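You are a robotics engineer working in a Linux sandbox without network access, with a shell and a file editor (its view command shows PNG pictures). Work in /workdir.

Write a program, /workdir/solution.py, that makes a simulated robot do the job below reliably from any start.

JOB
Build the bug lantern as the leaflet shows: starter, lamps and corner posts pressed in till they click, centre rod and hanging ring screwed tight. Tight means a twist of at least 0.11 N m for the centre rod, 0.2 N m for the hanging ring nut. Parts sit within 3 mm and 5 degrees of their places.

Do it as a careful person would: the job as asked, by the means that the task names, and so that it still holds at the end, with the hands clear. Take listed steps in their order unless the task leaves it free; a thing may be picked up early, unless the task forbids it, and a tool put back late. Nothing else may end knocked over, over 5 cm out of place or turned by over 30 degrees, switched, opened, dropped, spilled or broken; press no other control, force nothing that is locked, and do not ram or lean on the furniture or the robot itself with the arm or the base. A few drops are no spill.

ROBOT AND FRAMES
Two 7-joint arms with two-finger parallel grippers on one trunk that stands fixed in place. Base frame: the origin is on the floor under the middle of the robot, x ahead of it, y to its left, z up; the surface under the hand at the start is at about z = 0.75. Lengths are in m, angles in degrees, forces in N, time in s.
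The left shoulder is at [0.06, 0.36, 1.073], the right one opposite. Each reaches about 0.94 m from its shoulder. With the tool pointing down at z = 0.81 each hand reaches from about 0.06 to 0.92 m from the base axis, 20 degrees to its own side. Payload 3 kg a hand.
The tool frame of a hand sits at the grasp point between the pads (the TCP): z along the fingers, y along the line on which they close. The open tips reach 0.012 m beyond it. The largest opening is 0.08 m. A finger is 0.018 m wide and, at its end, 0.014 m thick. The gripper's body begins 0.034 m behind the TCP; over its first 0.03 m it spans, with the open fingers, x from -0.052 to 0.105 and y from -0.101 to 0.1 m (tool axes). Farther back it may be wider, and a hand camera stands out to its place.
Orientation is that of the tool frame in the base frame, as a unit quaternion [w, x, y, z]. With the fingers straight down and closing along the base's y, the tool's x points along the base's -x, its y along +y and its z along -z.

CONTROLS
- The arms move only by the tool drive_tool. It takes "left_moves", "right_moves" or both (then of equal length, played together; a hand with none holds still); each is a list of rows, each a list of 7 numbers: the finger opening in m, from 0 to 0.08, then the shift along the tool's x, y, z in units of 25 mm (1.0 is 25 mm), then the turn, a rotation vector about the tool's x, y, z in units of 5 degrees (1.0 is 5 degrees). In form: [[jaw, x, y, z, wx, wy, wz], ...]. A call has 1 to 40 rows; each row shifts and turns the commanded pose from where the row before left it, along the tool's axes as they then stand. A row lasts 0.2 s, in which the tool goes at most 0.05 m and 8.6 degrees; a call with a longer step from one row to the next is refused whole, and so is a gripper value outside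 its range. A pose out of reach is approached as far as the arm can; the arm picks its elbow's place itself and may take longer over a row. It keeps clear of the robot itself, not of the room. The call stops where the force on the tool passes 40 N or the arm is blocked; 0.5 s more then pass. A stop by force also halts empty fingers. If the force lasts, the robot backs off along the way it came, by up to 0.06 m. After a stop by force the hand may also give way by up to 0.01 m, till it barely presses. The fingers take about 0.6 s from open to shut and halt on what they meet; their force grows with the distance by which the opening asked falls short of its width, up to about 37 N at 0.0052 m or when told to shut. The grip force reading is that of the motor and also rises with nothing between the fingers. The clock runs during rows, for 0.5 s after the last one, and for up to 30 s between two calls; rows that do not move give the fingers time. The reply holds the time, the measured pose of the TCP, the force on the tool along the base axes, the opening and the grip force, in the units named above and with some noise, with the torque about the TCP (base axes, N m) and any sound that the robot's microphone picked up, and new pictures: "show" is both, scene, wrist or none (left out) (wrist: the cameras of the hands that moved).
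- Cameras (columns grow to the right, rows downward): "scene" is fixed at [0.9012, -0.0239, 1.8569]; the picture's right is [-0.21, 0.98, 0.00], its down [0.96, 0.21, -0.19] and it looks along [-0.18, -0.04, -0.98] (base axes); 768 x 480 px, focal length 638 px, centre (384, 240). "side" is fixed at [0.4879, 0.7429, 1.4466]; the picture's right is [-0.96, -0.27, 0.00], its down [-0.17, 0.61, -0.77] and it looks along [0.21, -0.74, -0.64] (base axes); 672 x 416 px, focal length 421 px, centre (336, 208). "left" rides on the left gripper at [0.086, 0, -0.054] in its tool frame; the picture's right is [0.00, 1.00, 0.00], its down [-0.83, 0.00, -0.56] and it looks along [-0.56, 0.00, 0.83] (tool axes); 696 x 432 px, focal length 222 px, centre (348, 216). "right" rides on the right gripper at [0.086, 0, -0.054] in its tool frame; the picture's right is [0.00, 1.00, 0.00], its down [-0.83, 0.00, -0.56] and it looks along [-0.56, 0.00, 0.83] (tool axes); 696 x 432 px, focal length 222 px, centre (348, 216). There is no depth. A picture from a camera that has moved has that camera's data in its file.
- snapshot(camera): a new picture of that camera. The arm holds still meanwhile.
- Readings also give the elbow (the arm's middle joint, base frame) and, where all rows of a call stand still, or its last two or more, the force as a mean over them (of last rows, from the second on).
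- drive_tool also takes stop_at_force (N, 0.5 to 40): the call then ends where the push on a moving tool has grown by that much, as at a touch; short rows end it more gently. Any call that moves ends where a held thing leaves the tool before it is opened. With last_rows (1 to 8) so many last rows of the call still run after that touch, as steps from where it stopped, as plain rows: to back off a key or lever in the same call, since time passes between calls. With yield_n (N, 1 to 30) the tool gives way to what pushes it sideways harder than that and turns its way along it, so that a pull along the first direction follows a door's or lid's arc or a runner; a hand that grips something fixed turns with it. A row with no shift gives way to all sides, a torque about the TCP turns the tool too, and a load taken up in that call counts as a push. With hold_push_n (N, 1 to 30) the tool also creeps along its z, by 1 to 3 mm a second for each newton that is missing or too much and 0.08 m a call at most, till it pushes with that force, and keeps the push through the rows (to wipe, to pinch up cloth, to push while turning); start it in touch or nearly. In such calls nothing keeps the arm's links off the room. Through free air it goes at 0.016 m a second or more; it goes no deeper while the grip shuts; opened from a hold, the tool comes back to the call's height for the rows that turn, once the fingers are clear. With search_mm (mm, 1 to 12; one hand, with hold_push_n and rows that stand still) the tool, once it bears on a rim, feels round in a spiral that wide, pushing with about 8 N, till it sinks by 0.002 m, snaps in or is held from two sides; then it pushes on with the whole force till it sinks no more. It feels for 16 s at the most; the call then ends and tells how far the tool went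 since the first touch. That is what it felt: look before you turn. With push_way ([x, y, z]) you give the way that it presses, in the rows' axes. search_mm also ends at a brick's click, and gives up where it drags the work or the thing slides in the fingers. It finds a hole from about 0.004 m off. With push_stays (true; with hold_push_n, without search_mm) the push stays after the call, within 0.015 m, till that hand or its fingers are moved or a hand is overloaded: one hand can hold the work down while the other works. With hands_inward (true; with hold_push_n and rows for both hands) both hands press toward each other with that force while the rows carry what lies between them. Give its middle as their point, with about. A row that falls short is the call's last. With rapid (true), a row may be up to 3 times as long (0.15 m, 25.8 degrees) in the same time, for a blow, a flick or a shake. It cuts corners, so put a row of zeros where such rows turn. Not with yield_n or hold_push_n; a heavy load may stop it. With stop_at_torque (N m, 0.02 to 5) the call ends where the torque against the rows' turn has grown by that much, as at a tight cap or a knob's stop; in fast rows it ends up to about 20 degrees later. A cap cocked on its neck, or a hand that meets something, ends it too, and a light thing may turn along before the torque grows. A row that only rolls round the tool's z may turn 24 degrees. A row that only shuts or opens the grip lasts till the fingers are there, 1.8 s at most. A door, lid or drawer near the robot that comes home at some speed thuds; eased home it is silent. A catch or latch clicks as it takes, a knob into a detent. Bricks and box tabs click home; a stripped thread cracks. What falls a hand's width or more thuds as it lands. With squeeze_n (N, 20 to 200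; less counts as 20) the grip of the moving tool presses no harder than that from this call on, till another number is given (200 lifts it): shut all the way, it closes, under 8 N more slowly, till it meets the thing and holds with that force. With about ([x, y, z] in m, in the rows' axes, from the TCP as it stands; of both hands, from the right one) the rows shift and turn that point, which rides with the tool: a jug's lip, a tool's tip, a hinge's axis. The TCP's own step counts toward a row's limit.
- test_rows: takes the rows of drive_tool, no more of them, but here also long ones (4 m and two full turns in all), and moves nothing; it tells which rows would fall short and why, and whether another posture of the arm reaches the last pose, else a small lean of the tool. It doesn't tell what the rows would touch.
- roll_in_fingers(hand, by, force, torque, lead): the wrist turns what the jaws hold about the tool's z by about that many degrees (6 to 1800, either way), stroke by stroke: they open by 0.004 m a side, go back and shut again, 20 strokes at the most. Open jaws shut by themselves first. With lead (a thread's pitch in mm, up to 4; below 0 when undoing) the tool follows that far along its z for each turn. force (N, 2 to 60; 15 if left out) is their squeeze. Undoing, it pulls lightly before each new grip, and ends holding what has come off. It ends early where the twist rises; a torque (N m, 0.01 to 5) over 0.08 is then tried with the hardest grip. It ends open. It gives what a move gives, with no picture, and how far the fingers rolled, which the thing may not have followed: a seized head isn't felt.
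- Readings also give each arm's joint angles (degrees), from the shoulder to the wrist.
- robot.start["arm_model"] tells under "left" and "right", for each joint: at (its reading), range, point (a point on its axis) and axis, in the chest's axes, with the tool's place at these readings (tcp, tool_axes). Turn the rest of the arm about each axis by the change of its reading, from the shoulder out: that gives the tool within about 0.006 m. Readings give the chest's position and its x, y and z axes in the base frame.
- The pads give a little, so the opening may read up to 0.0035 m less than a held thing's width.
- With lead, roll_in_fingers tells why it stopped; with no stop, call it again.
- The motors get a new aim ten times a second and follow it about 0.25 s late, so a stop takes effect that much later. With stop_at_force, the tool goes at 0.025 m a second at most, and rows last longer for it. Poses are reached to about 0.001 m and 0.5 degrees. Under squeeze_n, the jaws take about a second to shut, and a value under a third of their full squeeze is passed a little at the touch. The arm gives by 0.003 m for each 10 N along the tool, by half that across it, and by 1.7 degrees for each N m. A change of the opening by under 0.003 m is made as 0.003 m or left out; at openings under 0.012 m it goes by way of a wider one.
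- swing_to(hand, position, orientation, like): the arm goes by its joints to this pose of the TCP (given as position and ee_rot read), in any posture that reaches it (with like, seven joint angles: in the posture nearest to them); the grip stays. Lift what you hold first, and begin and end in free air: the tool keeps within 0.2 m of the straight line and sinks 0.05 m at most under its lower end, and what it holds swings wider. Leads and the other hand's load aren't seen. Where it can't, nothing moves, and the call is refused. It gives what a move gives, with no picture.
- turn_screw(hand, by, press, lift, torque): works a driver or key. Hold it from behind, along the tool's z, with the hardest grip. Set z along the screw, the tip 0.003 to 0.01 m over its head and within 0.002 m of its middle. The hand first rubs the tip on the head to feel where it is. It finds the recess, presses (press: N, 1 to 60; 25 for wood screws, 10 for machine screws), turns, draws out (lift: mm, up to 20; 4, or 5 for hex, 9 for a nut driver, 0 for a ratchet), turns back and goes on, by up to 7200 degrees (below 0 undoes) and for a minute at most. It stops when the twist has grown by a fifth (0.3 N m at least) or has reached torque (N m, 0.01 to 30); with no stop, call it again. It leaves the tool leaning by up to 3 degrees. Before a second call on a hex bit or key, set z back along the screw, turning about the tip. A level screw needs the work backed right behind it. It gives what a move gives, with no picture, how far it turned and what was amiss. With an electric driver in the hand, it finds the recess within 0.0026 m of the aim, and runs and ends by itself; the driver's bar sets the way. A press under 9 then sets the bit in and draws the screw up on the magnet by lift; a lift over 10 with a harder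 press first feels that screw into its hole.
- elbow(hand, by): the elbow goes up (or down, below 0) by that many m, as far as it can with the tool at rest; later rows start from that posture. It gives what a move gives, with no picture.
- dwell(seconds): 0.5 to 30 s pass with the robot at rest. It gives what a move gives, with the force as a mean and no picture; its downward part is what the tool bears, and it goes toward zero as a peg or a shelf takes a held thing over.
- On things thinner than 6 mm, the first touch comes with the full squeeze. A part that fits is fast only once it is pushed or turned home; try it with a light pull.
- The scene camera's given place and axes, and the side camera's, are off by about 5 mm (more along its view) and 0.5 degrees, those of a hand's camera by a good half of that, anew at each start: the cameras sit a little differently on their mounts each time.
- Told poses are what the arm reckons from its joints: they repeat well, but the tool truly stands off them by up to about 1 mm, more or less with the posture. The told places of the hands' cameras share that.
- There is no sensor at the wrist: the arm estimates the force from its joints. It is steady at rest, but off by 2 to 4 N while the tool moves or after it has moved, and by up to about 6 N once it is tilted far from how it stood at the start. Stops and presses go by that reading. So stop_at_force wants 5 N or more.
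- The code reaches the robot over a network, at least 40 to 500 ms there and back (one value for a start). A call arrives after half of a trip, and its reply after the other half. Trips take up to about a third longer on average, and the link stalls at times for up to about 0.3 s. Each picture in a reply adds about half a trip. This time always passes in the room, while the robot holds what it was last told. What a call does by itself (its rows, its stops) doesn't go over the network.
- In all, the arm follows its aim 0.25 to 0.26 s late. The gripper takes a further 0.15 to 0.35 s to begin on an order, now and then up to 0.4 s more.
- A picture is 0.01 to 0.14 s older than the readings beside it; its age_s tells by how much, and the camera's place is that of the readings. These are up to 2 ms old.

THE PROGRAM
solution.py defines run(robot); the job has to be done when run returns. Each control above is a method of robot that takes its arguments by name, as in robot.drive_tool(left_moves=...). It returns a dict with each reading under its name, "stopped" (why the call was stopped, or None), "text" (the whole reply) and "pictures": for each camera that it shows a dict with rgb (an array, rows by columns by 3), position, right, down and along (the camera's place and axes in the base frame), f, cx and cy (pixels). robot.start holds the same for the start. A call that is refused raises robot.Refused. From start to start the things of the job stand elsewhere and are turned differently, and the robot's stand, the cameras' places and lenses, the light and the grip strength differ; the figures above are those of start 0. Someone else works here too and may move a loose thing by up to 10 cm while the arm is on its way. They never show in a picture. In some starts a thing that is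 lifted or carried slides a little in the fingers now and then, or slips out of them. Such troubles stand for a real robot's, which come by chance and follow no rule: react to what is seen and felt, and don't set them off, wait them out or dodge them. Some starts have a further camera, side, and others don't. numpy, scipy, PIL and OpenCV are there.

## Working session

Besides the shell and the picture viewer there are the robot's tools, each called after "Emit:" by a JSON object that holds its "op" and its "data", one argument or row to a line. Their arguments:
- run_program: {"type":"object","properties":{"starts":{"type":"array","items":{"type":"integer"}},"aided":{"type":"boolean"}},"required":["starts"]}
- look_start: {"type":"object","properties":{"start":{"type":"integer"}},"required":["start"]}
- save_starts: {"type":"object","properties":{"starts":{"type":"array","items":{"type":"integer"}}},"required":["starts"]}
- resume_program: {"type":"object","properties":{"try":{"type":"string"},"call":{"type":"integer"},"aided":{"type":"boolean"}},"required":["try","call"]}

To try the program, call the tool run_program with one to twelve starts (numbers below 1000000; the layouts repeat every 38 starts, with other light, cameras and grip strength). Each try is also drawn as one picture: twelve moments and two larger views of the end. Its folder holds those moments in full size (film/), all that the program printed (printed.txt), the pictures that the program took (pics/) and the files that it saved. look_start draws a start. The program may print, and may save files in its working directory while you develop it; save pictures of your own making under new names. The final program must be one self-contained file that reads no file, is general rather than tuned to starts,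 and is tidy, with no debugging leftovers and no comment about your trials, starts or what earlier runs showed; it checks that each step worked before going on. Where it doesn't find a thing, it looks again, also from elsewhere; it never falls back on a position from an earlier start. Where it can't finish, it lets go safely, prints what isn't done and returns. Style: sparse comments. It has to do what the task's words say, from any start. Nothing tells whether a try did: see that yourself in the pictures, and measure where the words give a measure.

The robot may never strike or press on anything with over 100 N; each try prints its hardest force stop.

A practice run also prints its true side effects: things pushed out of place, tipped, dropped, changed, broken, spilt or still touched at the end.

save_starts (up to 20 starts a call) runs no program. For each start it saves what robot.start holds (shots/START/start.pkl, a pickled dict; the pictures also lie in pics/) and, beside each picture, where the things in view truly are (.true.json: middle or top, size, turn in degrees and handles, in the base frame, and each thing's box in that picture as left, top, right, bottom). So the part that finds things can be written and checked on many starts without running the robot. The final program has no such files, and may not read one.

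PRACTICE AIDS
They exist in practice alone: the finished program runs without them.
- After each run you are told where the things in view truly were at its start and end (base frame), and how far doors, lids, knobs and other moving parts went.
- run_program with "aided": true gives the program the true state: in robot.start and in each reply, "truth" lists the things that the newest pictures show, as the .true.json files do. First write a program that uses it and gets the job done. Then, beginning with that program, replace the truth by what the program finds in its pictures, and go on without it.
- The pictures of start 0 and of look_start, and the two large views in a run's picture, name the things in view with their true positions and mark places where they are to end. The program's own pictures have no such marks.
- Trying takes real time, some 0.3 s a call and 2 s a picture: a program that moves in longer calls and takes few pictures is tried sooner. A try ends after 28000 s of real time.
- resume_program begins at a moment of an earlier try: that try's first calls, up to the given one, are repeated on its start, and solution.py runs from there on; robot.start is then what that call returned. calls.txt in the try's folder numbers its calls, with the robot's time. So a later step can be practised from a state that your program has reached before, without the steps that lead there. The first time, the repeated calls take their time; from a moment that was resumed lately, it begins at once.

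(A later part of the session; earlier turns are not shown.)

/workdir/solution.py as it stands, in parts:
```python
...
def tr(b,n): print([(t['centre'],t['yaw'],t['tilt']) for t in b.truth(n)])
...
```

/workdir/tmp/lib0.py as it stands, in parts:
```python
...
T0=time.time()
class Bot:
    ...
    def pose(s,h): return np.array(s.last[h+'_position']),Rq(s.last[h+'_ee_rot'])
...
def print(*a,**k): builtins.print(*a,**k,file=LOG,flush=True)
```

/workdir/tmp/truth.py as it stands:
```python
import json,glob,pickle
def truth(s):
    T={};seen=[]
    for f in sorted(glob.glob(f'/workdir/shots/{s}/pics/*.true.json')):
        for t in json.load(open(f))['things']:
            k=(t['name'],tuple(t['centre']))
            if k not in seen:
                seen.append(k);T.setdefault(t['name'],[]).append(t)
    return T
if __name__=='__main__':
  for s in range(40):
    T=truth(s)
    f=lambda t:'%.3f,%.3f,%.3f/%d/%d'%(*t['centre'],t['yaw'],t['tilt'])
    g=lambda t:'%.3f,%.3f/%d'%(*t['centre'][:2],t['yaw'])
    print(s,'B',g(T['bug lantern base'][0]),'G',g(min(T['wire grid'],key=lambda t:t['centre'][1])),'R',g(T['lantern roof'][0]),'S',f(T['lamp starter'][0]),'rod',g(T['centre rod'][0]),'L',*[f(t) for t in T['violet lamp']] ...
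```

```bash
mkdir -p /workdir/src; cd /workdir; cat > src/a_geom.py <<'E'
"""Builds the bug lantern in the leaflet's order. Lengths are in mm, angles in degrees."""
import itertools

import cv2
import numpy as np
from scipy.optimize import least_squares
from scipy.spatial import ConvexHull
from scipy.spatial.transform import Rotation

X, Y, Z = np.eye(3)
TABLE = 750.0
RNG = np.random.default_rng(1)


# ---------------------------------------------------------------- geometry

def unit(v):
    return v / (np.linalg.norm(v, axis=-1, keepdims=True) + 1e-12)


def shift(*p):
    T = np.eye(4)
    T[:3, 3] = np.hstack(p)
    return T


def turn(axis, angle=1.0):
    T = np.eye(4)
    T[:3, :3] = Rotation.from_rotvec(np.multiply(axis, angle), degrees=True).as_matrix()
    return T


def frame(p, x, y, z):
    T = shift(p)
    T[:3, :3] = np.column_stack([x, y, z])
    return T


def inv(T):
    return frame(-T[:3, :3].T @ T[:3, 3], *T[:3, :3])


def apply(T, points):
    return np.asarray(points, float) @ T[:3, :3].T + T[:3, 3]


def twist(d):
    return shift(d[:3]) @ turn(d[3:])


def untwist(T):
    return np.r_[T[:3, 3], Rotation.from_matrix(T[:3, :3]).as_rotvec(degrees=True)]


def apart(A, B):
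    d = untwist(inv(A) @ B)
    return np.linalg.norm(d[:3]), np.linalg.norm(d[3:])


def yaw_of(T):
    return np.degrees(np.arctan2(T[1, 0], T[0, 0]))


def wrap(angle, period=360):
    return (angle + period / 2) % period - period / 2


def box(x0, x1, y0, y1, z0, z1):
    return np.array(list(itertools.product((x0, x1), (y0, y1), (z0, z1))), float)


def disc(r, z, sides=16):
    a = np.arange(sides) * 2 * np.pi / sides
    r = r * 2 / (1 + np.cos(np.pi / sides))
    return np.column_stack([r * np.cos(a), r * np.sin(a), np.full(sides, float(z))])


def drum(r, z0, z1):
    return np.vstack([disc(r, z0), disc(r, z1)])


def rounded(w, d, r, z):
    a = np.radians([0, 30, 60, 90])
    arc = np.column_stack([w - r + r * np.cos(a), d - r + r * np.sin(a), np.full(4, float(z))])
    return np.vstack([arc, arc[::-1] * [-1, 1, 1], arc * [-1, -1, 1], arc[::-1] * [1, -1, 1]])


def oblong(w, d, z):
    return np.array([[w, d, z], [-w, d, z], [-w, -d, z], [w, -d, z]], float)


def walls(*outlines):
    """The convex pieces of a closed wall whose cross-section runs through the given outlines."""
    rings = np.array(outlines)
    return [np.vstack([rings[:, i - 1], rings[:, i]]) for i in range(rings.shape[1])]


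def socket(w, d, wall, z0, z1):
    return walls(oblong(w, d, z0), oblong(w, d, z1), oblong(w - wall, d - wall, z1), oblong(w - wall, d - wall, z0))


def sleeve(r, wall, z0, z1):
    return walls(disc(r, z0, 12), disc(r, z1, 12), disc(r - wall, z1, 12), disc(r - wall, z0, 12))


def paint(colour, solids, T=np.eye(4)):
    return [(apply(T, s), colour) for s in solids]


GREEN, CREAM, BLACK, GREY, WOOD, VIOLET, BRASS, STEEL, RED, WHITE, PAD = range(11)
COLOURS = np.array([(40, 68, 40), (195, 175, 145), (32, 30, 30), (155, 140, 122), (160, 112, 68), (120, 88, 145),
                    (185, 125, 35), (135, 122, 105), (160, 35, 30), (175, 165, 150), (55, 48, 48)], float)


class Shape:
    """A union of coloured convex solids, with points sampled along its edges and over its skin."""

    def __init__(self, solids, pitch=2.0):
        planes, edges, skin = [], [], []
        for points, _ in solids:
            hull = ConvexHull(points)
            faces = np.unique(np.round(hull.equations, 3) + 0.0, axis=0)
            planes.append(faces)
            for i, corners in enumerate(hull.simplices):
                for k, j in enumerate(hull.neighbors[i]):
                    n1, n2 = hull.equations[i, :3], hull.equations[j, :3]
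                    if j > i and n1 @ n2 < 0.995:
                        a, b = points[np.delete(corners, k)]
                        n = max(1, round(np.linalg.norm(b - a) / pitch))
                        along = a + np.outer((np.arange(n) + 0.5) / n, b - a)
                        edges.append(np.hstack([along, np.tile(np.r_[unit(b - a), n1, n2], (n, 1))]))
            low, high = points.min(0), points.max(0)
            lattice = np.stack(np.meshgrid(*[np.linspace(a, b, int((b - a) / 7) + 2) for a, b in zip(low, high)]), -1)
            lattice = lattice.reshape(-1, 3)
            depth = (lattice @ faces[:, :3].T + faces[:, 3]).max(1)
            skin += [points, lattice[(depth < 0.1) & (depth > -5)]]
        most = max(map(len, planes))
        self.planes = np.array([np.resize(p, (most, 4)) for p in planes], np.float32)
        self.colours = np.array([c for _, c in solids])
        self.low = np.array([p.min(0) for p, _ in solids], np.float32)
        self.high = np.array([p.max(0) for p, _ in solids], np.float32)
        edges = np.vstack(edges)
        self.edges = edges[RNG.permutation(len(edges))].reshape(-1, 4, 3)
        skin = np.vstack(skin + [edges[:, :3]])
        self.skin = skin[np.unique(np.round(skin / 4), axis=0, return_index=True)[1]]
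        self.middle = (self.low.min(0) + self.high.max(0)).astype(float) / 2
        self.radius = np.linalg.norm(self.skin - self.middle, axis=1).max()

    def cast(self, origin, rays):
        """For the rays that hit: their indices, distances, colours and the normals there."""
        origin, rays = origin.astype(np.float32), rays.astype(np.float32)
        to = self.middle - origin
        near = np.flatnonzero((rays @ to) ** 2 > to @ to - self.radius ** 2 - 1)
        slope = 1 / (rays[near] + 1e-9)
        enter, leave = np.zeros((1, 1), np.float32), np.full((1, 1), 1e5, np.float32)
        for k in range(3):
            a, b = (np.outer(slope[:, k], bound[:, k] - origin[k]) for bound in (self.low, self.high))
            enter, leave = np.maximum(enter, np.minimum(a, b)), np.minimum(leave, np.maximum(a, b))
        r, s = np.nonzero(enter <= leave)
        r = near[r]
        rate = np.einsum('nkj,nj->nk', self.planes[s, :, :3], rays[r]) + 1e-9
        t = -(self.planes[:, :, :3] @ origin + self.planes[:, :, 3])[s] / rate
        face = np.where(rate < 0, t, -1e9).argmax(1)
        enter = t[np.arange(len(r)), face]
        hit = np.flatnonzero((enter < np.where(rate > 0, t, 1e9).min(1)) & (enter > 0))
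        hit = hit[np.argsort(enter[hit])]
        hit = hit[np.unique(r[hit], return_index=True)[1]]
        return r[hit], enter[hit], self.colours[s[hit]], self.planes[s[hit], face[hit], :3]


def cast(origin, rays, bodies):
    """Distance, colour, normal and body index of what each ray meets first; bodies are (shape, pose) pairs."""
    depth = np.where(rays[:, 2] < -0.05, (TABLE - 0.5 - origin[2]) / np.minimum(rays[:, 2], -0.05), 1e4)
    colour, normal, owner = np.full(len(rays), WOOD), np.tile(Z, (len(rays), 1)), np.full(len(rays), -1)
    for k, (shape, T) in enumerate(bodies):
        i, t, c, n = shape.cast(apply(inv(T), origin), rays @ T[:3, :3])
        first = (t < depth[i]) | (owner[i] < 0)
        i = i[first]
        depth[i], colour[i], normal[i], owner[i] = t[first], c[first], n[first] @ T[:3, :3].T, k
    return depth, colour, normal, owner
E
cat > src/c_vision.py <<'E'


# ---------------------------------------------------------------- vision

MOUNT = frame([86.3, 0, -54.1], Y, unit(np.array([-0.8267, 0, -0.5627])), unit(np.array([-0.5627, 0, 0.8267])))


class View:
    """One picture. For a hand's camera it also knows the tool's pose and how far the fingers stood apart."""

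    def __init__(self, picture, arm=None, gap=0.0):
        self.arm, self.gap, self.f = arm, gap, picture['f']
        self.centre = np.array([picture['cx'], picture['cy']]) - 0.5
        self.image = cv2.GaussianBlur(picture['rgb'].astype(np.float32), (0, 0), 0.6)
        self.size = np.array(self.image.shape[1::-1])
        axes = Rotation.from_matrix(np.column_stack([picture[k] for k in ('right', 'down', 'along')])).as_matrix()
        self.told = frame(1000 * np.array(picture['position']), *axes.T)
        self.tool = self.told @ inv(MOUNT)
        self.extra = []

    @property
    def camera(self):
        return self.tool @ self.arm.mount if self.arm else self.told

    def blockers(self):
        return hand_bodies(self.tool, self.gap) + self.extra if self.arm else self.extra

    def project(self, points):
        p = apply(inv(self.camera), points)
        return self.centre + self.f * p[..., :2] / np.maximum(p[..., 2:], 1.0)

    def rays(self, pixels):
        return unit(np.insert((pixels - self.centre) / self.f, 2, 1.0, axis=-1)) @ self.camera[:3, :3].T

    def shows(self, pixels, margin=2):
        return ((pixels > margin) & (pixels < self.size - 1 - margin)).all(-1)


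def sample(image, pixels, mode=cv2.INTER_LINEAR):
    p = pixels.astype(np.float32)
    return cv2.remap(image, p[..., 0], p[..., 1], mode, borderMode=cv2.BORDER_REPLICATE)


def across(view, points, tangents):
    pixels = view.project(points)
    step = view.project(points + 0.5 * tangents) - pixels
    return pixels, unit(step)[:, ::-1] * [1, -1], 2 * np.linalg.norm(step, axis=1)


def outline(view, shape, T, others, most=450):
    """The shape's edge points that should show in the view, with the colour step across each and a weight."""
    origin = view.camera[:3, 3]
    edges = shape.edges
    sight = edges[:, 0] - apply(inv(T), origin)
    front = np.einsum('nkj,nj->nk', edges[:, 2:], sight) < 0
    sharp = np.einsum('nj,nj->n', edges[:, 2], edges[:, 3]) < 0.75
    edges = edges[(front[:, 0] != front[:, 1]) | (sharp & front[:, 0])]
    points = apply(T, edges[:, 0])
    pixels, normals, scale = across(view, points, edges[:, 1] @ T[:3, :3].T)
    keep = np.flatnonzero(view.shows(pixels) & (RNG.random(len(edges)) < 1.2 * scale))[:4 * most]
    edges, points, pixels, normals = edges[keep], points[keep], pixels[keep], normals[keep]
    probes = np.vstack([pixels, pixels - 0.9 * normals, pixels + 0.9 * normals])
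    found = cast(origin, view.rays(probes), [(shape, T)] + others)
    depth, colour, normal, owner = (a.reshape(3, len(edges), *a.shape[1:]) for a in found)
    distance = np.linalg.norm(points - origin, axis=1)
    seen = (depth[0] > distance - 1.2) & ((owner[1] == 0) | (owner[2] == 0))
    seen &= ~((owner[1:] != 0) & (depth[1:] < distance - 4)).any(0)
    step = COLOURS[colour[2]] - COLOURS[colour[1]]
    contrast = np.linalg.norm(step, axis=1) / np.linalg.norm(COLOURS[colour[2]] + COLOURS[colour[1]], axis=1)
    signed = (contrast > 0.12) & (colour[1:] != STEEL).all(0) & ~((colour[1:] == WOOD).any(0) & (contrast < 0.3))
    crease = (normal[1] * normal[2]).sum(1) < 0.8
    weight = np.where(signed, 1.0, np.where(colour[1] != colour[2], 0.7, 0.35 * crease)) * seen
    keep = np.flatnonzero(weight)[:most]
    return edges[keep, :2], (unit(step) * signed[:, None])[keep], weight[keep]


def peaks(view, pixels, normals, steps, reach):
    """Offsets and strengths of the clearest edges on a line across each pixel."""
    offsets = np.arange(-2 * reach - 3, 2 * reach + 4) / 2
    profile = sample(view.image, pixels[:, None] + offsets[:, None] * normals[:, None], cv2.INTER_CUBIC)
    change = profile[:, 2:] - profile[:, :-2]
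    signed = np.einsum('nmc,nc->nm', change, steps)
    slope = np.where(steps.any(1)[:, None], signed, np.linalg.norm(change, axis=2))
    a, b, c = slope[:, :-2], slope[:, 1:-1], slope[:, 2:]
    top = (b > a) & (b >= c) & (b > 0)
    place = offsets[2:-2] + top * 0.25 * (a - c) / np.minimum(a - 2 * b + c, -1e-6)
    relative = top * b / (np.linalg.norm(profile[:, 2:-2], axis=2) + 30)
    strength = relative ** 2 / (relative ** 2 + 0.035 ** 2)
    strength *= (0.55 + 0.45 * relative / (relative.max(1, keepdims=True) + 1e-6))
    best = np.argsort(-strength, axis=1)[:, :2 + reach // 2]
    return np.take_along_axis(place, best, 1), np.take_along_axis(strength, best, 1)


def nearest(moves, places, strengths, blur):
    error = places - moves[..., None]
    match = strengths * np.exp(-0.5 * (error / blur) ** 2)
    k = match.argmax(-1)[..., None]
    return np.take_along_axis(error, k, -1)[..., 0], np.take_along_axis(match, k, -1)[..., 0]


def fit(shape, T, views, others, sigma, about=None, blocked=True):
    """Moves the shape onto the edges in the views. sigma says how far off it may be along and round the axes
    of the frame `about`. Returns the pose, the share of its edges that were found and the information matrix."""
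    about = T @ shift(shape.middle) if about is None else about
    sigma = np.asarray(sigma, float)
    start, d, quality, information = inv(about) @ T, np.zeros(6), 0.0, np.zeros((6, 6))
    lines = None
    for stage in range(3):
        F = about @ twist(d * sigma)
        T = F @ start
        if stage < 2:
            lines = [(v, *outline(v, shape, T, others + (v.blockers() if blocked else []), 600 // (len(views) + 1)))
                     for v in views]
            lines = [line for line in lines if len(line[1]) > 5]
        if not lines:
            return T, 0.0, information
        rows = []
        for view, edges, steps, weight in lines:
            points = apply(T, edges[:, 0])
            pixels, normals, _ = across(view, points, edges[:, 1] @ T[:3, :3].T)
            moved = [points + 0.1 * a for a in about[:3, :3].T]
            moved += [points + np.radians(0.1) * np.cross(a, points - F[:3, 3]) for a in about[:3, :3].T]
            rows.append((view, pixels, normals, steps, 10 * ((view.project(np.array(moved)) - pixels) * normals).sum(2).T))
        raw = np.vstack([r[4] for r in rows])
        J, weight = raw * sigma, np.concatenate([line[3] for line in lines])
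        spread = np.percentile(np.linalg.norm(J, axis=1), 85)
        reach = int(np.clip(2.5 * spread, 3, 24)) if stage == 0 else 3
        places, strengths = (np.vstack(a) for a in zip(*[peaks(*r[:4], reach) for r in rows]))
        weight = weight / weight.sum()
        tries, blurs = np.zeros((1, 6)), [1.2, 0.9, 0.7, 0.7, 0.7]
        if stage == 0:
            blur = np.clip(spread / 4, 1.0, 2.5)
            grid = np.arange(-reach, reach + 0.1, 0.5)
            table = nearest(np.tile(grid[:, None], len(J)), places, strengths, blur)[1]
            tries = RNG.normal(size=(2500, 6)) * RNG.uniform(0.4, 1.3, (2500, 1)) * (sigma > 0)
            cells = np.clip(np.rint(2 * (tries @ J.T + reach)), 0, len(grid) - 1).astype(int)
            score = table[cells, np.arange(len(J))] @ weight - 0.004 * (tries ** 2).sum(1)
            tries = np.vstack([np.zeros(6), tries[np.argsort(-score)[:15]]])
            blurs = np.geomspace(blur, 0.8, 7)
        for blur in blurs:
            error, match = nearest(tries @ J.T, places, strengths, blur)
            w = 250 * match * weight
            H = np.einsum('kn,ni,nj->kij', w, J, J, optimize=True) + np.eye(6)
            tries = tries + np.linalg.solve(H, ((w * error) @ J - tries - d)[..., None])[..., 0]
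        match = nearest(tries @ J.T, places, strengths, 0.8)[1]
        k = np.argmax(match @ weight - 0.004 * ((tries + d) ** 2).sum(1))
        d, quality = d + tries[k], match[k] @ weight
        information = raw.T @ (raw * (250 * match[k] * weight)[:, None])
    return about @ twist(d * sigma) @ start, quality, information
E
cat > src/b_shapes.py <<'E'


# ---------------------------------------------------------------- the hand and the kit

def finger_solids(side):
    section = [[(10.5, 12.5), (15.5, 12.5), (14.5, -4.6), (10.5, -4.6)],
               [(6.5, -4.6), (14.5, -4.6), (25.5, -21.8), (17, -21.8)],
               [(11.5, -21.8), (25.5, -21.8), (25.5, -34), (10, -34)]]
    body = [np.array([(x, side * y, z) for y, z in outline for x in (-10, 10)]) for outline in section]
    return paint(PAD, [box(-9, 9, 0, side * 10.5, -3.5, 12.5)]) + paint(WHITE, body)


FINGERS = [Shape(finger_solids(side), 1.0) for side in (1, -1)]
PALM = Shape(paint(WHITE, [box(-12, 12, -100, 100, -60, -34)]), 8.0)


def hand_bodies(tool, gap):
    return [(PALM, tool), (FINGERS[0], tool @ shift(0, gap / 2, 0)), (FINGERS[1], tool @ shift(0, -gap / 2, 0))]


FLOOR = 30.0
QUARTERS = [turn(Z, a) for a in (0, 90, 180, 270)]


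def base_solids():
    solids = paint(GREEN, [np.vstack([rounded(82, 82, 10, 0), rounded(82, 82, 10, FLOOR)])])
    for T in QUARTERS:
        solids += paint(GREEN, socket(13, 13, 2.5, FLOOR, 46), T @ shift(65, 65, 0))
        solids += paint(GREEN, [box(61, 69, -52, 52, FLOOR, 44)], T)
    for side in (1, -1):
        solids += paint(BLACK, socket(50, 5, 3, FLOOR, 45), shift(0, 28.5 * side, 0))
        solids += paint(CREAM, socket(12.5, 20, 3, FLOOR, 39), shift(35 * side, 0, 0))
    return solids + paint(CREAM, sleeve(14, 3, FLOOR, 38), shift(0, -48, 0)) + paint(STEEL, [drum(3, FLOOR, 40)])


BASE = Shape(base_solids())
E
cat > tmp/dev.py <<'E'
import sys,pickle,glob,time
for _f in sorted(glob.glob('/workdir/src/[a-f]_*.py')): exec(compile(open(_f).read(),_f,'exec'))
np.set_printoptions(precision=2,suppress=True,linewidth=200)
class Eye:
    def __init__(s,t=(0,0,0),r=(0,0,0)): s.mount=MOUNT@twist(np.r_[t,r])
def load(f,eyes=None):
    V=[]
    eyes=eyes or {'left':Eye(),'right':Eye()}
    for p in pickle.load(open(f'/workdir/runs/{f}/views.pkl','rb')):
        v=View(p,eyes.get(p['h']),1000*p.get('gap',0.08));v.rgb=p['rgb'];v.raw=p;V.append(v)
    return V
def E3(): return {'left':Eye([1.09,-0.14,5.56],[-0.015,0.305,-0.06]),'right':Eye([1.63,5.13,2.2],[-0.16,0.316,0.095])}
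def overlay(v,bodies,others=[],size=700,pad=12,focus=None,blocked=True,gamma=0.65):
    P=[]
    for i,(s,T) in enumerate(bodies):
        e,st,w=outline(v,s,T,[b for j,b in enumerate(bodies) if j!=i]+others+(v.blockers() if blocked else []),3000)
        if len(e): P.append(np.c_[v.project(apply(T,e[:,0])),w])
    P=np.vstack(P) if P else np.array([[348,216,1.]])
    Q=P[:,:2] if focus is None else v.project(focus)
    c=(Q.min(0)+Q.max(0))/2;r=(Q.max(0)-Q.min(0)).max()/2+pad;k=size/2/r
    M=np.array([[k,0,size/2-k*c[0]],[0,k,size/2-k*c[1]]])
    im=cv2.warpAffine(v.rgb[:,:,::-1],M,(size,size),flags=cv2.INTER_CUBIC);im=(255*(im/255.)**gamma).astype(np.uint8)
    for x,y,w in P:
        q=M@[x,y,1];cv2.circle(im,(int(q[0]*8),int(q[1]*8)),9,(0,0,255) if w>0.9 else (255,0,255) if w>0.5 else (255,255,0),-1,cv2.LINE_AA,3)
    return im
def sheet(ims,cols=2,f='/workdir/tmp/a.jpg'):
    ims=list(ims)
    while len(ims)%cols: ims.append(ims[0]*0)
    cv2.imwrite(f,np.vstack([np.hstack(ims[i:i+cols]) for i in range(0,len(ims),cols)]),[1,90])
def at(x,y,z,yaw=0): return shift(x,y,z)@turn(Z,yaw)
E
cat > tmp/t1.py <<'E'
exec(open('/workdir/tmp/dev.py').read())
A=[]
for s in range(40):
    d=pickle.load(open(f'shots/{s}/start.pkl','rb'))
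    for h in ('left','right'):
        v=View(d['pictures'][h]);q=d[h+'_ee_rot'];T=shift(1000*np.array(d[h+'_position']));T[:3,:3]=Rotation.from_quat([*q[1:],q[0]]).as_matrix()
        A.append(untwist(inv(T@MOUNT)@v.told))
print(np.mean(A,0),np.std(A,0))
V=load('007_start3',E3());print([(i,v.raw['h'],v.tool[:3,3].round()) for i,v in enumerate(V)])
ims=[]
for v in V[4:]:
    t=time.time();T,q,H=fit(BASE,at(692.8,55.5,750,-91.3),[v],[],[3,3,2,.5,.5,2]);print(T[:3,3],untwist(inv(at(0,0,0,-91.3))@T)[3:],q,time.time()-t)
    ims.append(overlay(v,[(BASE,T)]))
sheet(ims[:4])
E
python3 tmp/t1.py
```

```text
[-0.08  0.03  0.1   0.   -0.    0.  ] [0.69 0.57 0.52 0.06 0.05 0.05]
[(0, 'left', array([ 500.,  101., 1121.])), (1, 'left', array([ 500.,  101., 1121.])), (2, 'left', array([ 500.,  101., 1121.])), (3, 'left', array([ 500.,  101., 1121.])), (4, 'left', array([658.,  57., 904.])), (5, 'left', array([705.,  57., 834.])), (6, 'left', array([718.,  57., 846.])), (7, 'left', array([664.,  57., 845.])), (8, 'left', array([678.,  72., 884.])), (9, 'left', array([693.,  55., 851.])), (10, 'left', array([693.,  22., 856.])), (11, 'left', array([708.,  72., 884.])), (12, 'left', array([691.,  57., 851.])), (13, 'left', array([657.,  57., 846.])), (14, 'left', array([693., 112., 933.])), (15, 'left', array([638.,  57., 934.])), (16, 'left', array([676.,  27., 905.])), (17, 'left', array([630., 122., 820.])), (18, 'scene', array([ 351.,   14., 2077.]))]
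[691.88  55.88 750.49] [ 0.11  0.59 -0.2 ] 0.48337617468055477 0.14515233039855957
[693.44  56.06 749.15] [ 0.59  0.61 -0.27] 0.43538418747164787 0.10106015205383301
[693.58  55.38 747.86] [-0.33 -0.31 -0.23] 0.42789077702827166 0.10911369323730469
[689.86  54.05 751.17] [-0.72  0.35 -0.27] 0.41053042949405943 0.0873420238494873
[693.05  54.39 749.99] [-0.12  0.99 -0.3 ] 0.48151481145481007 0.06502580642700195
[691.37  53.48 749.88] [-0.85  0.64 -0.37] 0.45345979880872944 0.08980011940002441
[691.13  54.15 748.88] [ 0.62 -0.18 -0.49] 0.4489417739674223 0.07381916046142578
[692.89  54.17 751.06] [-0.32  0.69 -0.71] 0.43791195787737347 0.08108878135681152
[690.97  56.06 749.9 ] [0.9  0.63 0.04] 0.4973599897686743 0.08336925506591797
[690.87  53.99 746.35] [ 0.31 -0.03 -0.73] 0.4808196925444288 0.08765769004821777
[691.04  53.76 749.29] [-0.08  0.45  0.36] 0.4425177933094573 0.08117508888244629
[693.42  55.92 749.65] [ 0.25  0.43 -0.28] 0.49404977979782805 0.08393168449401855
[692.92  58.57 748.48] [-0.41  0.31 -0.43] 0.4471116674190994 0.0785822868347168
[689.76  55.03 750.07] [-1.23  0.1   0.12] 0.41531642683054576 0.09213829040527344
[688.79  64.82 749.18] [-0.01 -0.15 -0.14] 0.6255706506852232 0.07293510437011719
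```

View /workdir/tmp/a.jpg

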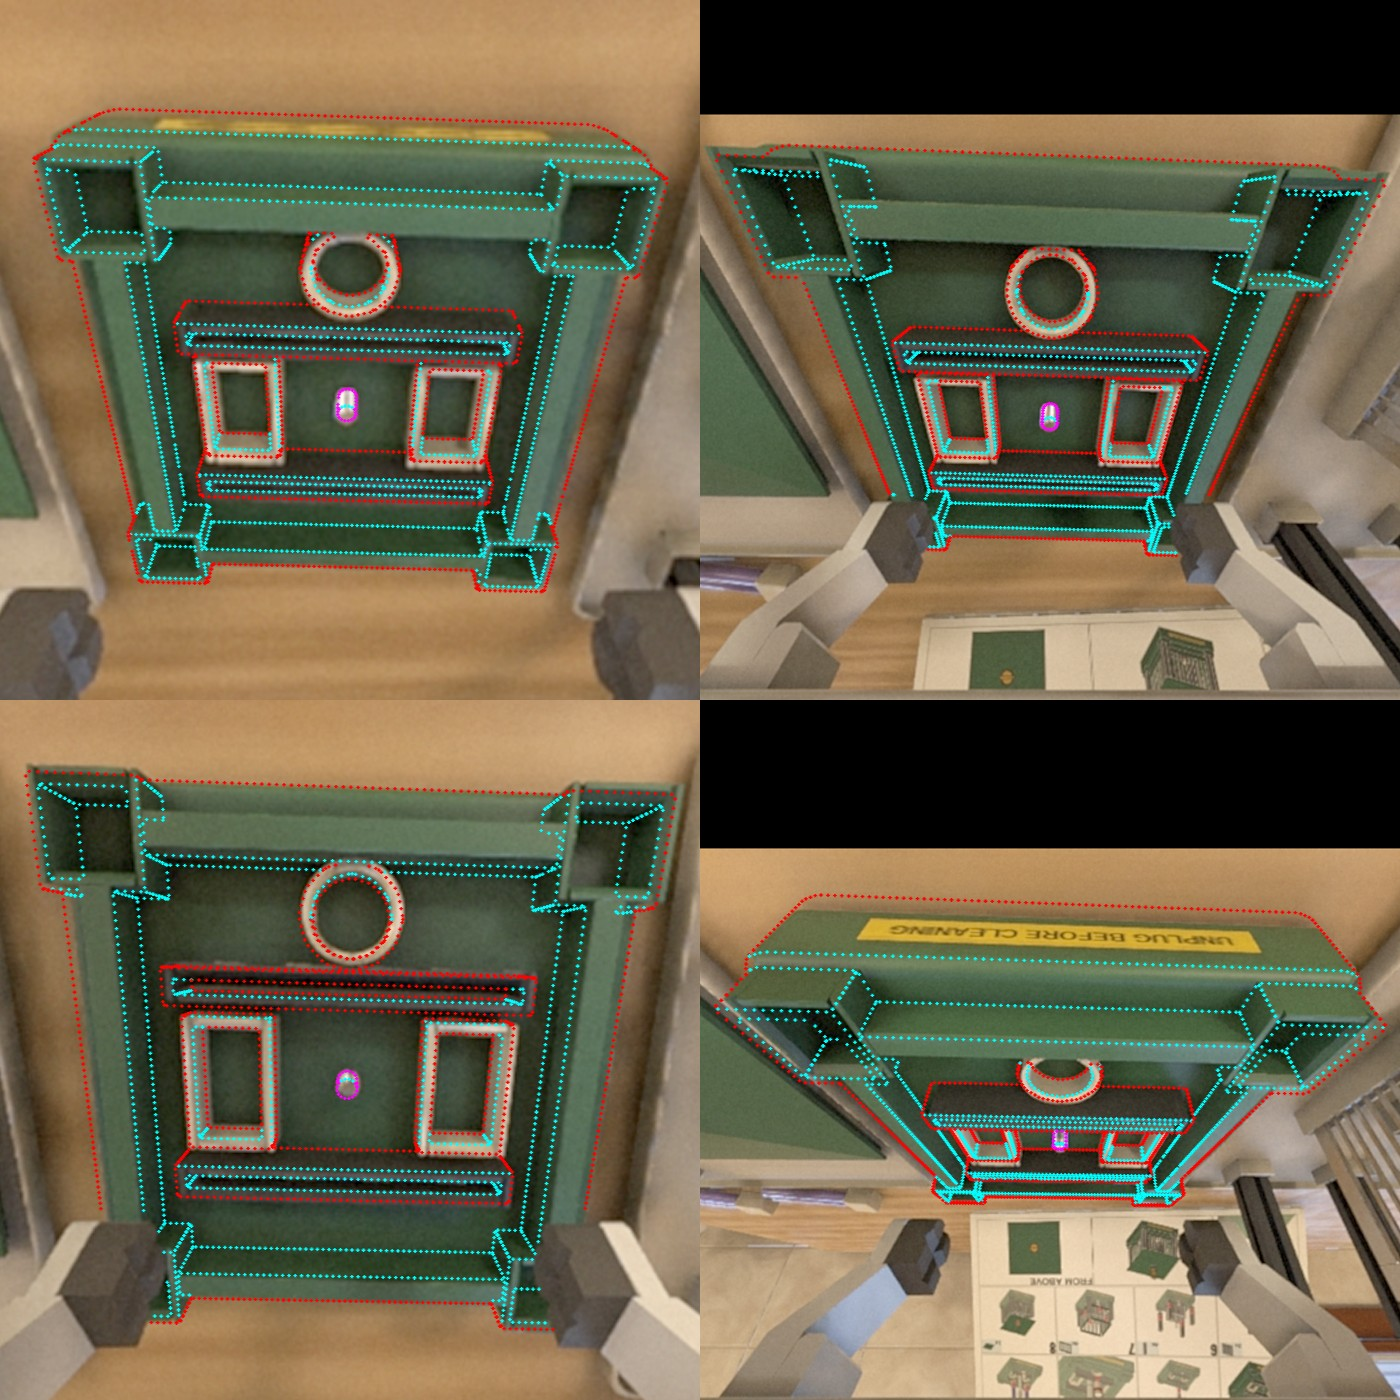

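```bash
cd /workdir; cat > tmp/t2.py <<'E'
exec(open('/workdir/tmp/dev.py').read())
V=load('007_start7');T=at(0,0,0)
import truth as tr
b=tr.truth(7)['bug lantern base'][0];T0=at(*np.array(b['centre'][:2])*1000,750,b['yaw'])
ims=[]
def crop(v,T,c,r):
    Q=v.project(apply(T,box(c[0]-r,c[0]+r,c[1]-r,c[1]+r,30,46)));c=(Q.min(0)+Q.max(0))/2;r=(Q.max(0)-Q.min(0)).max()/2;k=230/r
    M=np.array([[k,0,230-k*c[0]],[0,k,230-k*c[1]]]);im=cv2.warpAffine(v.rgb[:,:,::-1],M,(460,460),flags=cv2.INTER_CUBIC);return (255*(im/255.)**0.55).astype(np.uint8)
print([(i,v.camera[:3,3].round()) for i,v in enumerate(V)])
for i,c,r in [(1,(65,-65),18),(1,(0,-42),22),(1,(35,-8),24),(3,(-65,-65),18),(3,(35,0),26),(9,(65,-65),20)]:
    v=V[i];T,q,H=fit(BASE,T0,[v],[],[4,4,4,.5,.5,2]);ims.append(crop(v,T,c,r))
sheet(ims,3)
E
PYTHONPATH=tmp python3 tmp/t2.py
```

```text
Traceback (most recent call last):
  File "/workdir/tmp/t2.py", line 1, in <module>
    exec(open('/workdir/tmp/dev.py').read())
    ~~~~^^^^^^^^^^^^^^^^^^^^^^^^^^^^^^^^^^^^
  File "<string>", line 2, in <module>
  File "/workdir/src/a_geom.py", line 4, in <module>
    import cv2
ModuleNotFoundError: No module named 'cv2'
```

View /workdir/tmp/a.jpg

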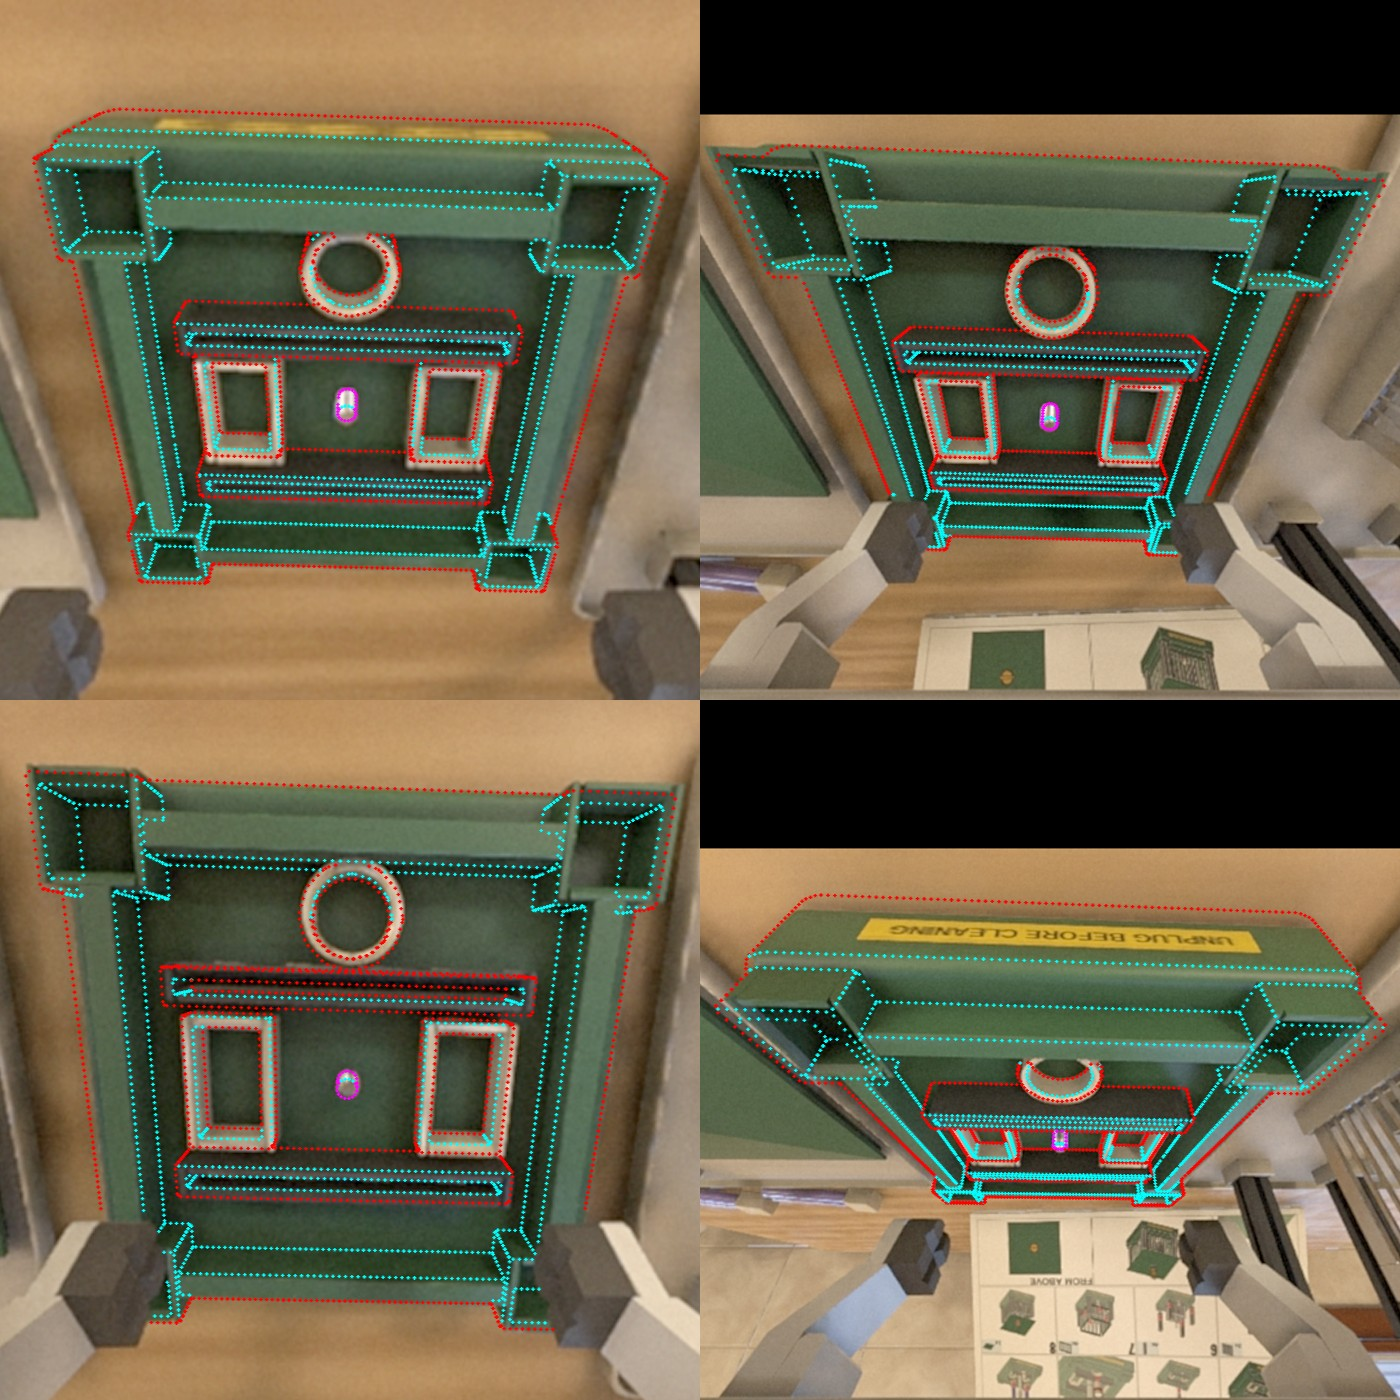

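```bash
cd /workdir; python3 tmp/t2.py
```

```text
[(0, array([639.,  50., 957.])), (1, array([687.,  49., 887.])), (2, array([631.,  49., 857.])), (3, array([684., 125., 937.])), (4, array([760., 134., 905.])), (5, array([836., 126., 937.])), (6, array([845.,  50., 904.])), (7, array([773.,  49., 935.])), (8, array([761., 190., 987.])), (9, array([620.,  50., 986.])), (10, array([700., -55., 958.])), (11, array([627., 143., 874.])), (12, array([ 274.,  193., 2319.]))]
```

View /workdir/tmp/a.jpg

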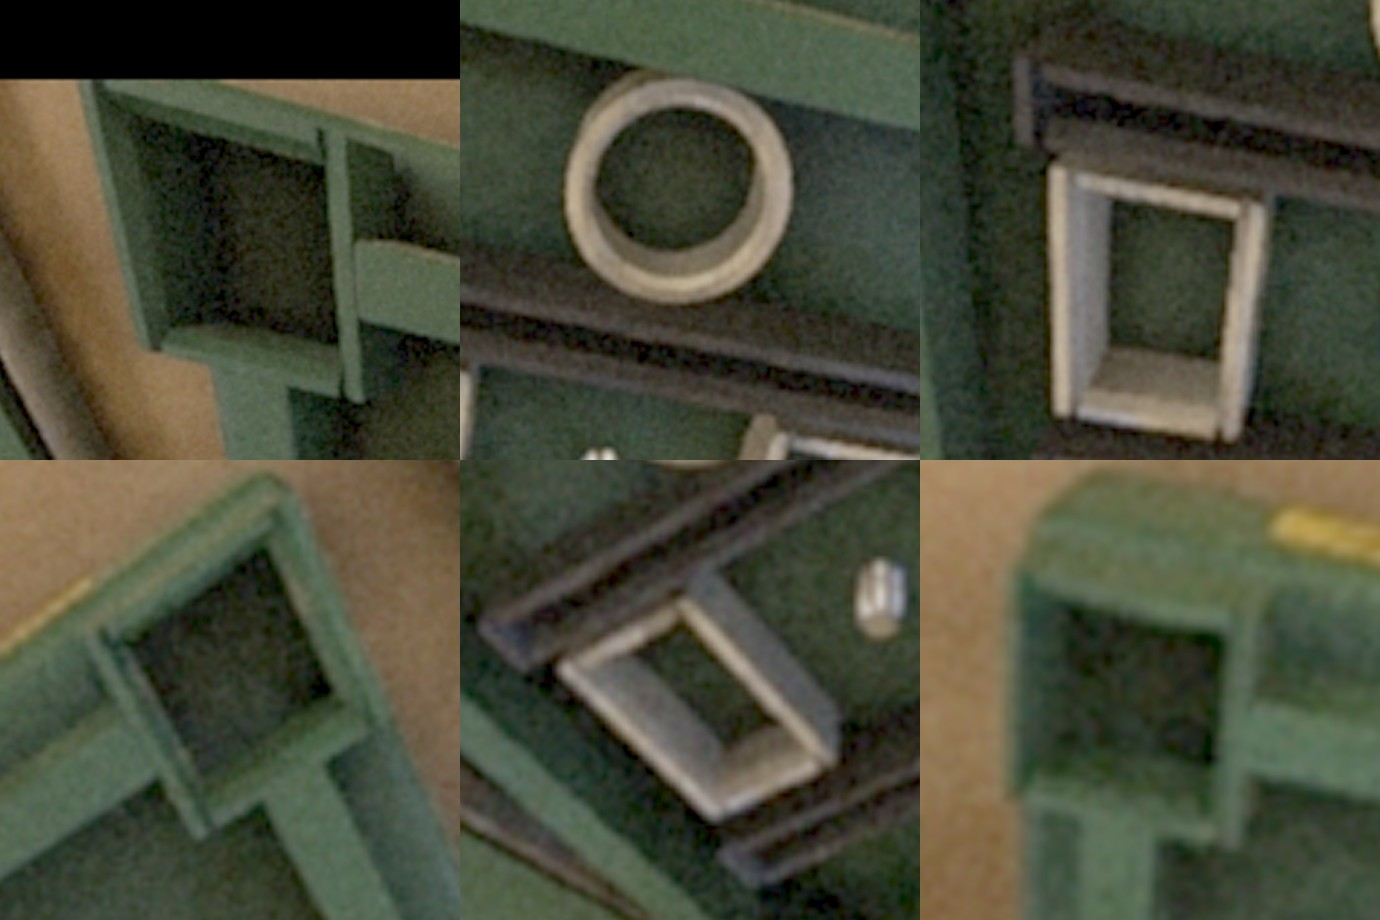

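```bash
cd /workdir; python3 - <<'E'
import re
s=open('src/a_geom.py').read()
a=s.index('def socket(');b=s.index('def paint(')
s=s[:a]+'''def chamfered(wall, z0, z1):
    return (0, z0), (0, z1), (0.25 * wall, z1), (wall, z1 - wall), (wall, z0)


def socket(w, d, wall, z0, z1):
    return walls(*[oblong(w - inset, d - inset, z) for inset, z in chamfered(wall, z0, z1)])


def sleeve(r, wall, z0, z1):
    return walls(*[disc(r - inset, z, 12) for inset, z in chamfered(wall, z0, z1)])


'''+s[b:]
open('src/a_geom.py','w').write(s)
E
cat > tmp/dims.py <<'E'
def locate_samples(solids,pts,tan):
    out=np.zeros((len(pts),3));best=np.full(len(pts),1e9);off=0
    for V,_ in solids:
        lo,hi=V.min(0)-.01,V.max(0)+.01;idx=np.flatnonzero(((pts>=lo)&(pts<=hi)).all(1))
        if len(idx):
            a,b=np.triu_indices(len(V),1);d=V[b]-V[a];L=np.linalg.norm(d,axis=1)+1e-9;u=d/L[:,None]
            r=pts[idx,None]-V[a];t=(r*u).sum(2);e=np.linalg.norm(r-t[...,None]*u,axis=2)+(1-abs(tan[idx]@u.T))+10*((t<0)|(t>L))
            k=e.argmin(1);m=e[np.arange(len(idx)),k];g=m<best[idx]
            out[idx[g]]=np.c_[a[k]+off,b[k]+off,t[np.arange(len(idx)),k]/L[k]][g];best[idx[g]]=m[g]
        off+=len(V)
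    return out
def dims(build,P,obs,sigma,its=5,psig=1.5,others=lambda v:[],blocked=True,pitch=1.5,blur0=1.5,fixed=()):
    """obs: list of [view,T]; per-view pose freedom sigma about the prior T"""
    names=[k for k in P if k not in fixed];P=dict(P);P0=dict(P);sigma=np.array(sigma,float);D=np.zeros((len(obs),6))
    for it in range(its):
        solids=build(P);sh=Shape(solids,pitch);V0=np.vstack([s for s,_ in solids])
        dV=np.array([(np.vstack([s for s,_ in build({**P,k:P[k]+.01})])-V0)/.01 for k in names])
        if it==0: mid=sh.middle
        blur=np.geomspace(blur0,.7,its)[it];blocks=[];pose=lambda i:obs[i][1]@shift(mid)@twist(D[i]*sigma)@shift(-mid)
        for i,(v,_) in enumerate(obs):
            T=pose(i);e,st,w=outline(v,sh,T,others(v)+(v.blockers() if blocked else []),1200)
            if len(e)<5: continue
            pts=apply(T,e[:,0]);px,n,_=across(v,pts,e[:,1]@T[:3,:3].T)
            L=locate_samples(solids,e[:,0],e[:,1]);a,b,t=L[:,0].astype(int),L[:,1].astype(int),L[:,2:]
            mv=[(dV[k][a]*(1-t)+dV[k][b]*t)@T[:3,:3].T for k in range(len(names))]
            c=apply(T,mid);mv+=[np.tile(x*s,(len(pts),1)) for x,s in zip(T[:3,:3].T,sigma)]+[np.radians(s)*np.cross(x,pts-c) for x,s in zip(T[:3,:3].T,sigma[3:])]
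            J=20*((v.project(pts+.05*np.array(mv))-px)*n).sum(2).T
            blocks.append((i,J,w,*peaks(v,px,n,st,4)))
        n=len(names);x=np.zeros(n+6*len(obs));pri=np.r_[np.full(n,1/psig**2),np.ones(6*len(obs))];x0=np.r_[[P[k]-P0[k] for k in names],D.ravel()]
        for _ in range(8):
            H=np.diag(pri);g=-pri*(x+x0);qs=[]
            for i,J,w,pl,sg in blocks:
                ix=np.r_[np.arange(n),n+6*i+np.arange(6)];er,m=nearest(J@x[ix],pl,sg,blur);ww=m*w*.5;qs.append(m@w/w.sum())
                H[np.ix_(ix,ix)]+=J.T@(J*ww[:,None]);g[ix]+=J.T@(ww*er)
            x+=np.linalg.solve(H,g)
        for k,d in zip(names,x): P[k]+=d
        D+=x[n:].reshape(-1,6)
    sd=np.sqrt(np.diag(np.linalg.inv(H)))
    print(', '.join('%s=%.2f(%.2f)'%(k,P[k],s) for k,s in zip(names,sd)),'q',np.mean(qs).round(3))
    return P,Shape(build(P),pitch),[pose(i) for i in range(len(obs))],D*sigma
def tpose(t,z=None):
    c=np.array(t['centre'])*1000;return at(c[0],c[1],c[2] if z is None else z,t['yaw'])
import truth as tr
E
cat > tmp/t3.py <<'E'
exec(open('/workdir/tmp/dev.py').read());exec(open('/workdir/tmp/dims.py').read())
def build(p):
    F=p['F'];s,r=p['slab'],p['r']
    solids = paint(GREEN, [np.vstack([rounded(s-p['f0'],s-p['f0'],r-p['f0'],0),rounded(s,s,r,p['f0']),rounded(s,s,r,F-p['f']),rounded(s-p['f'],s-p['f'],r-p['f'],F)])])
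    for T in QUARTERS:
        solids += paint(GREEN, socket(p['cw'],p['cw'],p['cwall'],F,p['ct']), T @ shift(65, 65, 0))
        solids += paint(GREEN, [box(p['s0'],p['s1'],-65+p['cw'],65-p['cw'],F,p['st'])], T)
    for side in (1, -1):
        solids += paint(BLACK, socket(p['gw'],p['gd'],p['gwall'],F,p['gt']), shift(0,p['gy']*side, 0))
        solids += paint(CREAM, socket(p['lw'],p['ld'],p['lwall'],F,p['lt']), shift(p['lx']*side, 0, 0))
    return solids + paint(CREAM, sleeve(p['sr'],p['swall'],F,p['stt']), shift(0,-p['sy'], 0)) + paint(STEEL, [drum(p['ur'],F,p['ut'])])
P=dict(F=30,slab=82,r=8,f0=3,f=3,cw=13.5,cwall=3,ct=46,s0=61,s1=69,st=42,gw=49,gd=5,gwall=3,gt=44,gy=28,lw=12.5,ld=20,lwall=3,lt=40,lx=35,sr=14,swall=3,stt=38,sy=48,ur=3,ut=40)
obs=[]
for f,s,eyes,idx in [('007_start3',3,E3(),range(4,18)),('007_start7',7,{'left':Eye([2.6,-3.3,-1.9]),'right':Eye()},range(12)),('009_start117',3,None,[0,1,4]),('009_start79',3,None,[1,9,13]),('009_start41',3,None,[1,4])]:
    V=load(f,eyes);T0=tpose(tr.truth(s)['bug lantern base'][0],750)
    for i in idx:
        v=V[i];T,q,H=fit(BASE,T0,[v],[],[4,4,4,.5,.5,1]);T,q,H=fit(BASE,T,[v],[],[1,1,1,.3,.3,.5]);obs.append([v,T])
for k in range(2):
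    P,sh,Ts,D=dims(build,P,obs,[1,1,1,.4,.4,.4],fixed=['F'])
    obs=[[v,T] for (v,_),T in zip(obs,Ts)]
for v,T in obs[:26]: print(T[:3,3],untwist(inv(at(0,0,0,yaw_of(T)))@T)[3:5],'%.2f'%yaw_of(T))
sheet([overlay(obs[i][0],[(sh,obs[i][1])]) for i in (3,15,17,27)])
E
python3 tmp/t3.py
```

```text
slab=81.30(0.04), r=1.52(0.17), f0=3.93(0.19), f=1.07(0.05), cw=12.99(0.03), cwall=0.90(0.07), ct=44.72(0.06), s0=62.30(0.05), s1=70.09(0.05), st=43.98(0.06), gw=48.49(0.06), gd=6.83(0.03), gwall=4.45(0.07), gt=42.47(0.07), gy=26.54(0.03), lw=12.47(0.03), ld=19.63(0.04), lwall=3.17(0.05), lt=43.23(0.07), lx=34.12(0.03), sr=13.32(0.04), swall=2.76(0.08), stt=41.29(0.10), sy=48.14(0.05), ur=3.03(0.09), ut=41.15(0.24) q 0.565
slab=81.04(0.04), r=2.30(0.13), f0=4.02(0.19), f=1.12(0.05), cw=12.88(0.03), cwall=-0.03(0.03), ct=44.47(0.06), s0=62.08(0.04), s1=69.83(0.05), st=43.87(0.06), gw=48.39(0.06), gd=6.91(0.03), gwall=2.66(0.07), gt=42.44(0.06), gy=26.31(0.02), lw=12.42(0.03), ld=19.54(0.04), lwall=3.13(0.05), lt=43.22(0.07), lx=34.00(0.03), sr=13.19(0.04), swall=2.69(0.08), stt=41.30(0.09), sy=47.86(0.05), ur=3.02(0.09), ut=41.39(0.30) q 0.572
[692.55  55.65 749.71] [-0.14  0.41] -91.52
[692.38  55.41 749.69] [0.28 0.43] -91.54
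[692.94  56.31 749.21] [0.26 0.41] -91.48
[689.89  54.16 750.64] [-0.66  0.13] -91.40
[692.31  55.08 750.39] [-0.01  0.39] -91.59
[692.56  54.32 749.67] [0.28 0.08] -91.61
[692.89  55.16 749.32] [0.15 0.12] -91.60
[692.51  54.81 750.35] [0.35 0.11] -91.52
[692.35  54.84 750.42] [0.01 0.07] -91.63
[691.04  53.97 749.51] [-0.18 -0.27] -91.80
[692.7   55.08 749.83] [0.25 0.51] -91.64
[692.45  55.94 750.36] [-0.24  0.49] -91.51
[691.93  56.44 750.15] [-0.33  0.14] -91.47
[692.65  54.52 749.26] [0.1  0.29] -91.75
[760.41  47.53 750.88] [-0.04 -0.02] -102.27
[759.63  47.74 751.2 ] [-0.13  0.26] -102.63
[759.54  47.57 751.03] [ 0.02 -0.06] -102.57
[760.11  47.12 750.82] [ 0.22 -0.08] -102.40
[759.66  47.01 751.16] [-0.11 -0.42] -102.42
[759.17  47.3  750.6 ] [-0.39 -0.21] -102.45
[759.65  48.08 750.83] [-0.17  0.29] -102.69
[759.38  47.65 751.04] [-0.12 -0.05] -102.37
[759.46  47.53 751.7 ] [-0.17  0.17] -102.47
[759.75  47.3  751.29] [-0.22 -0.24] -102.35
[759.82  47.07 751.93] [-0.15 -0.38] -102.59
[760.11  47.43 751.06] [ 0.09 -0.2 ] -102.68
```

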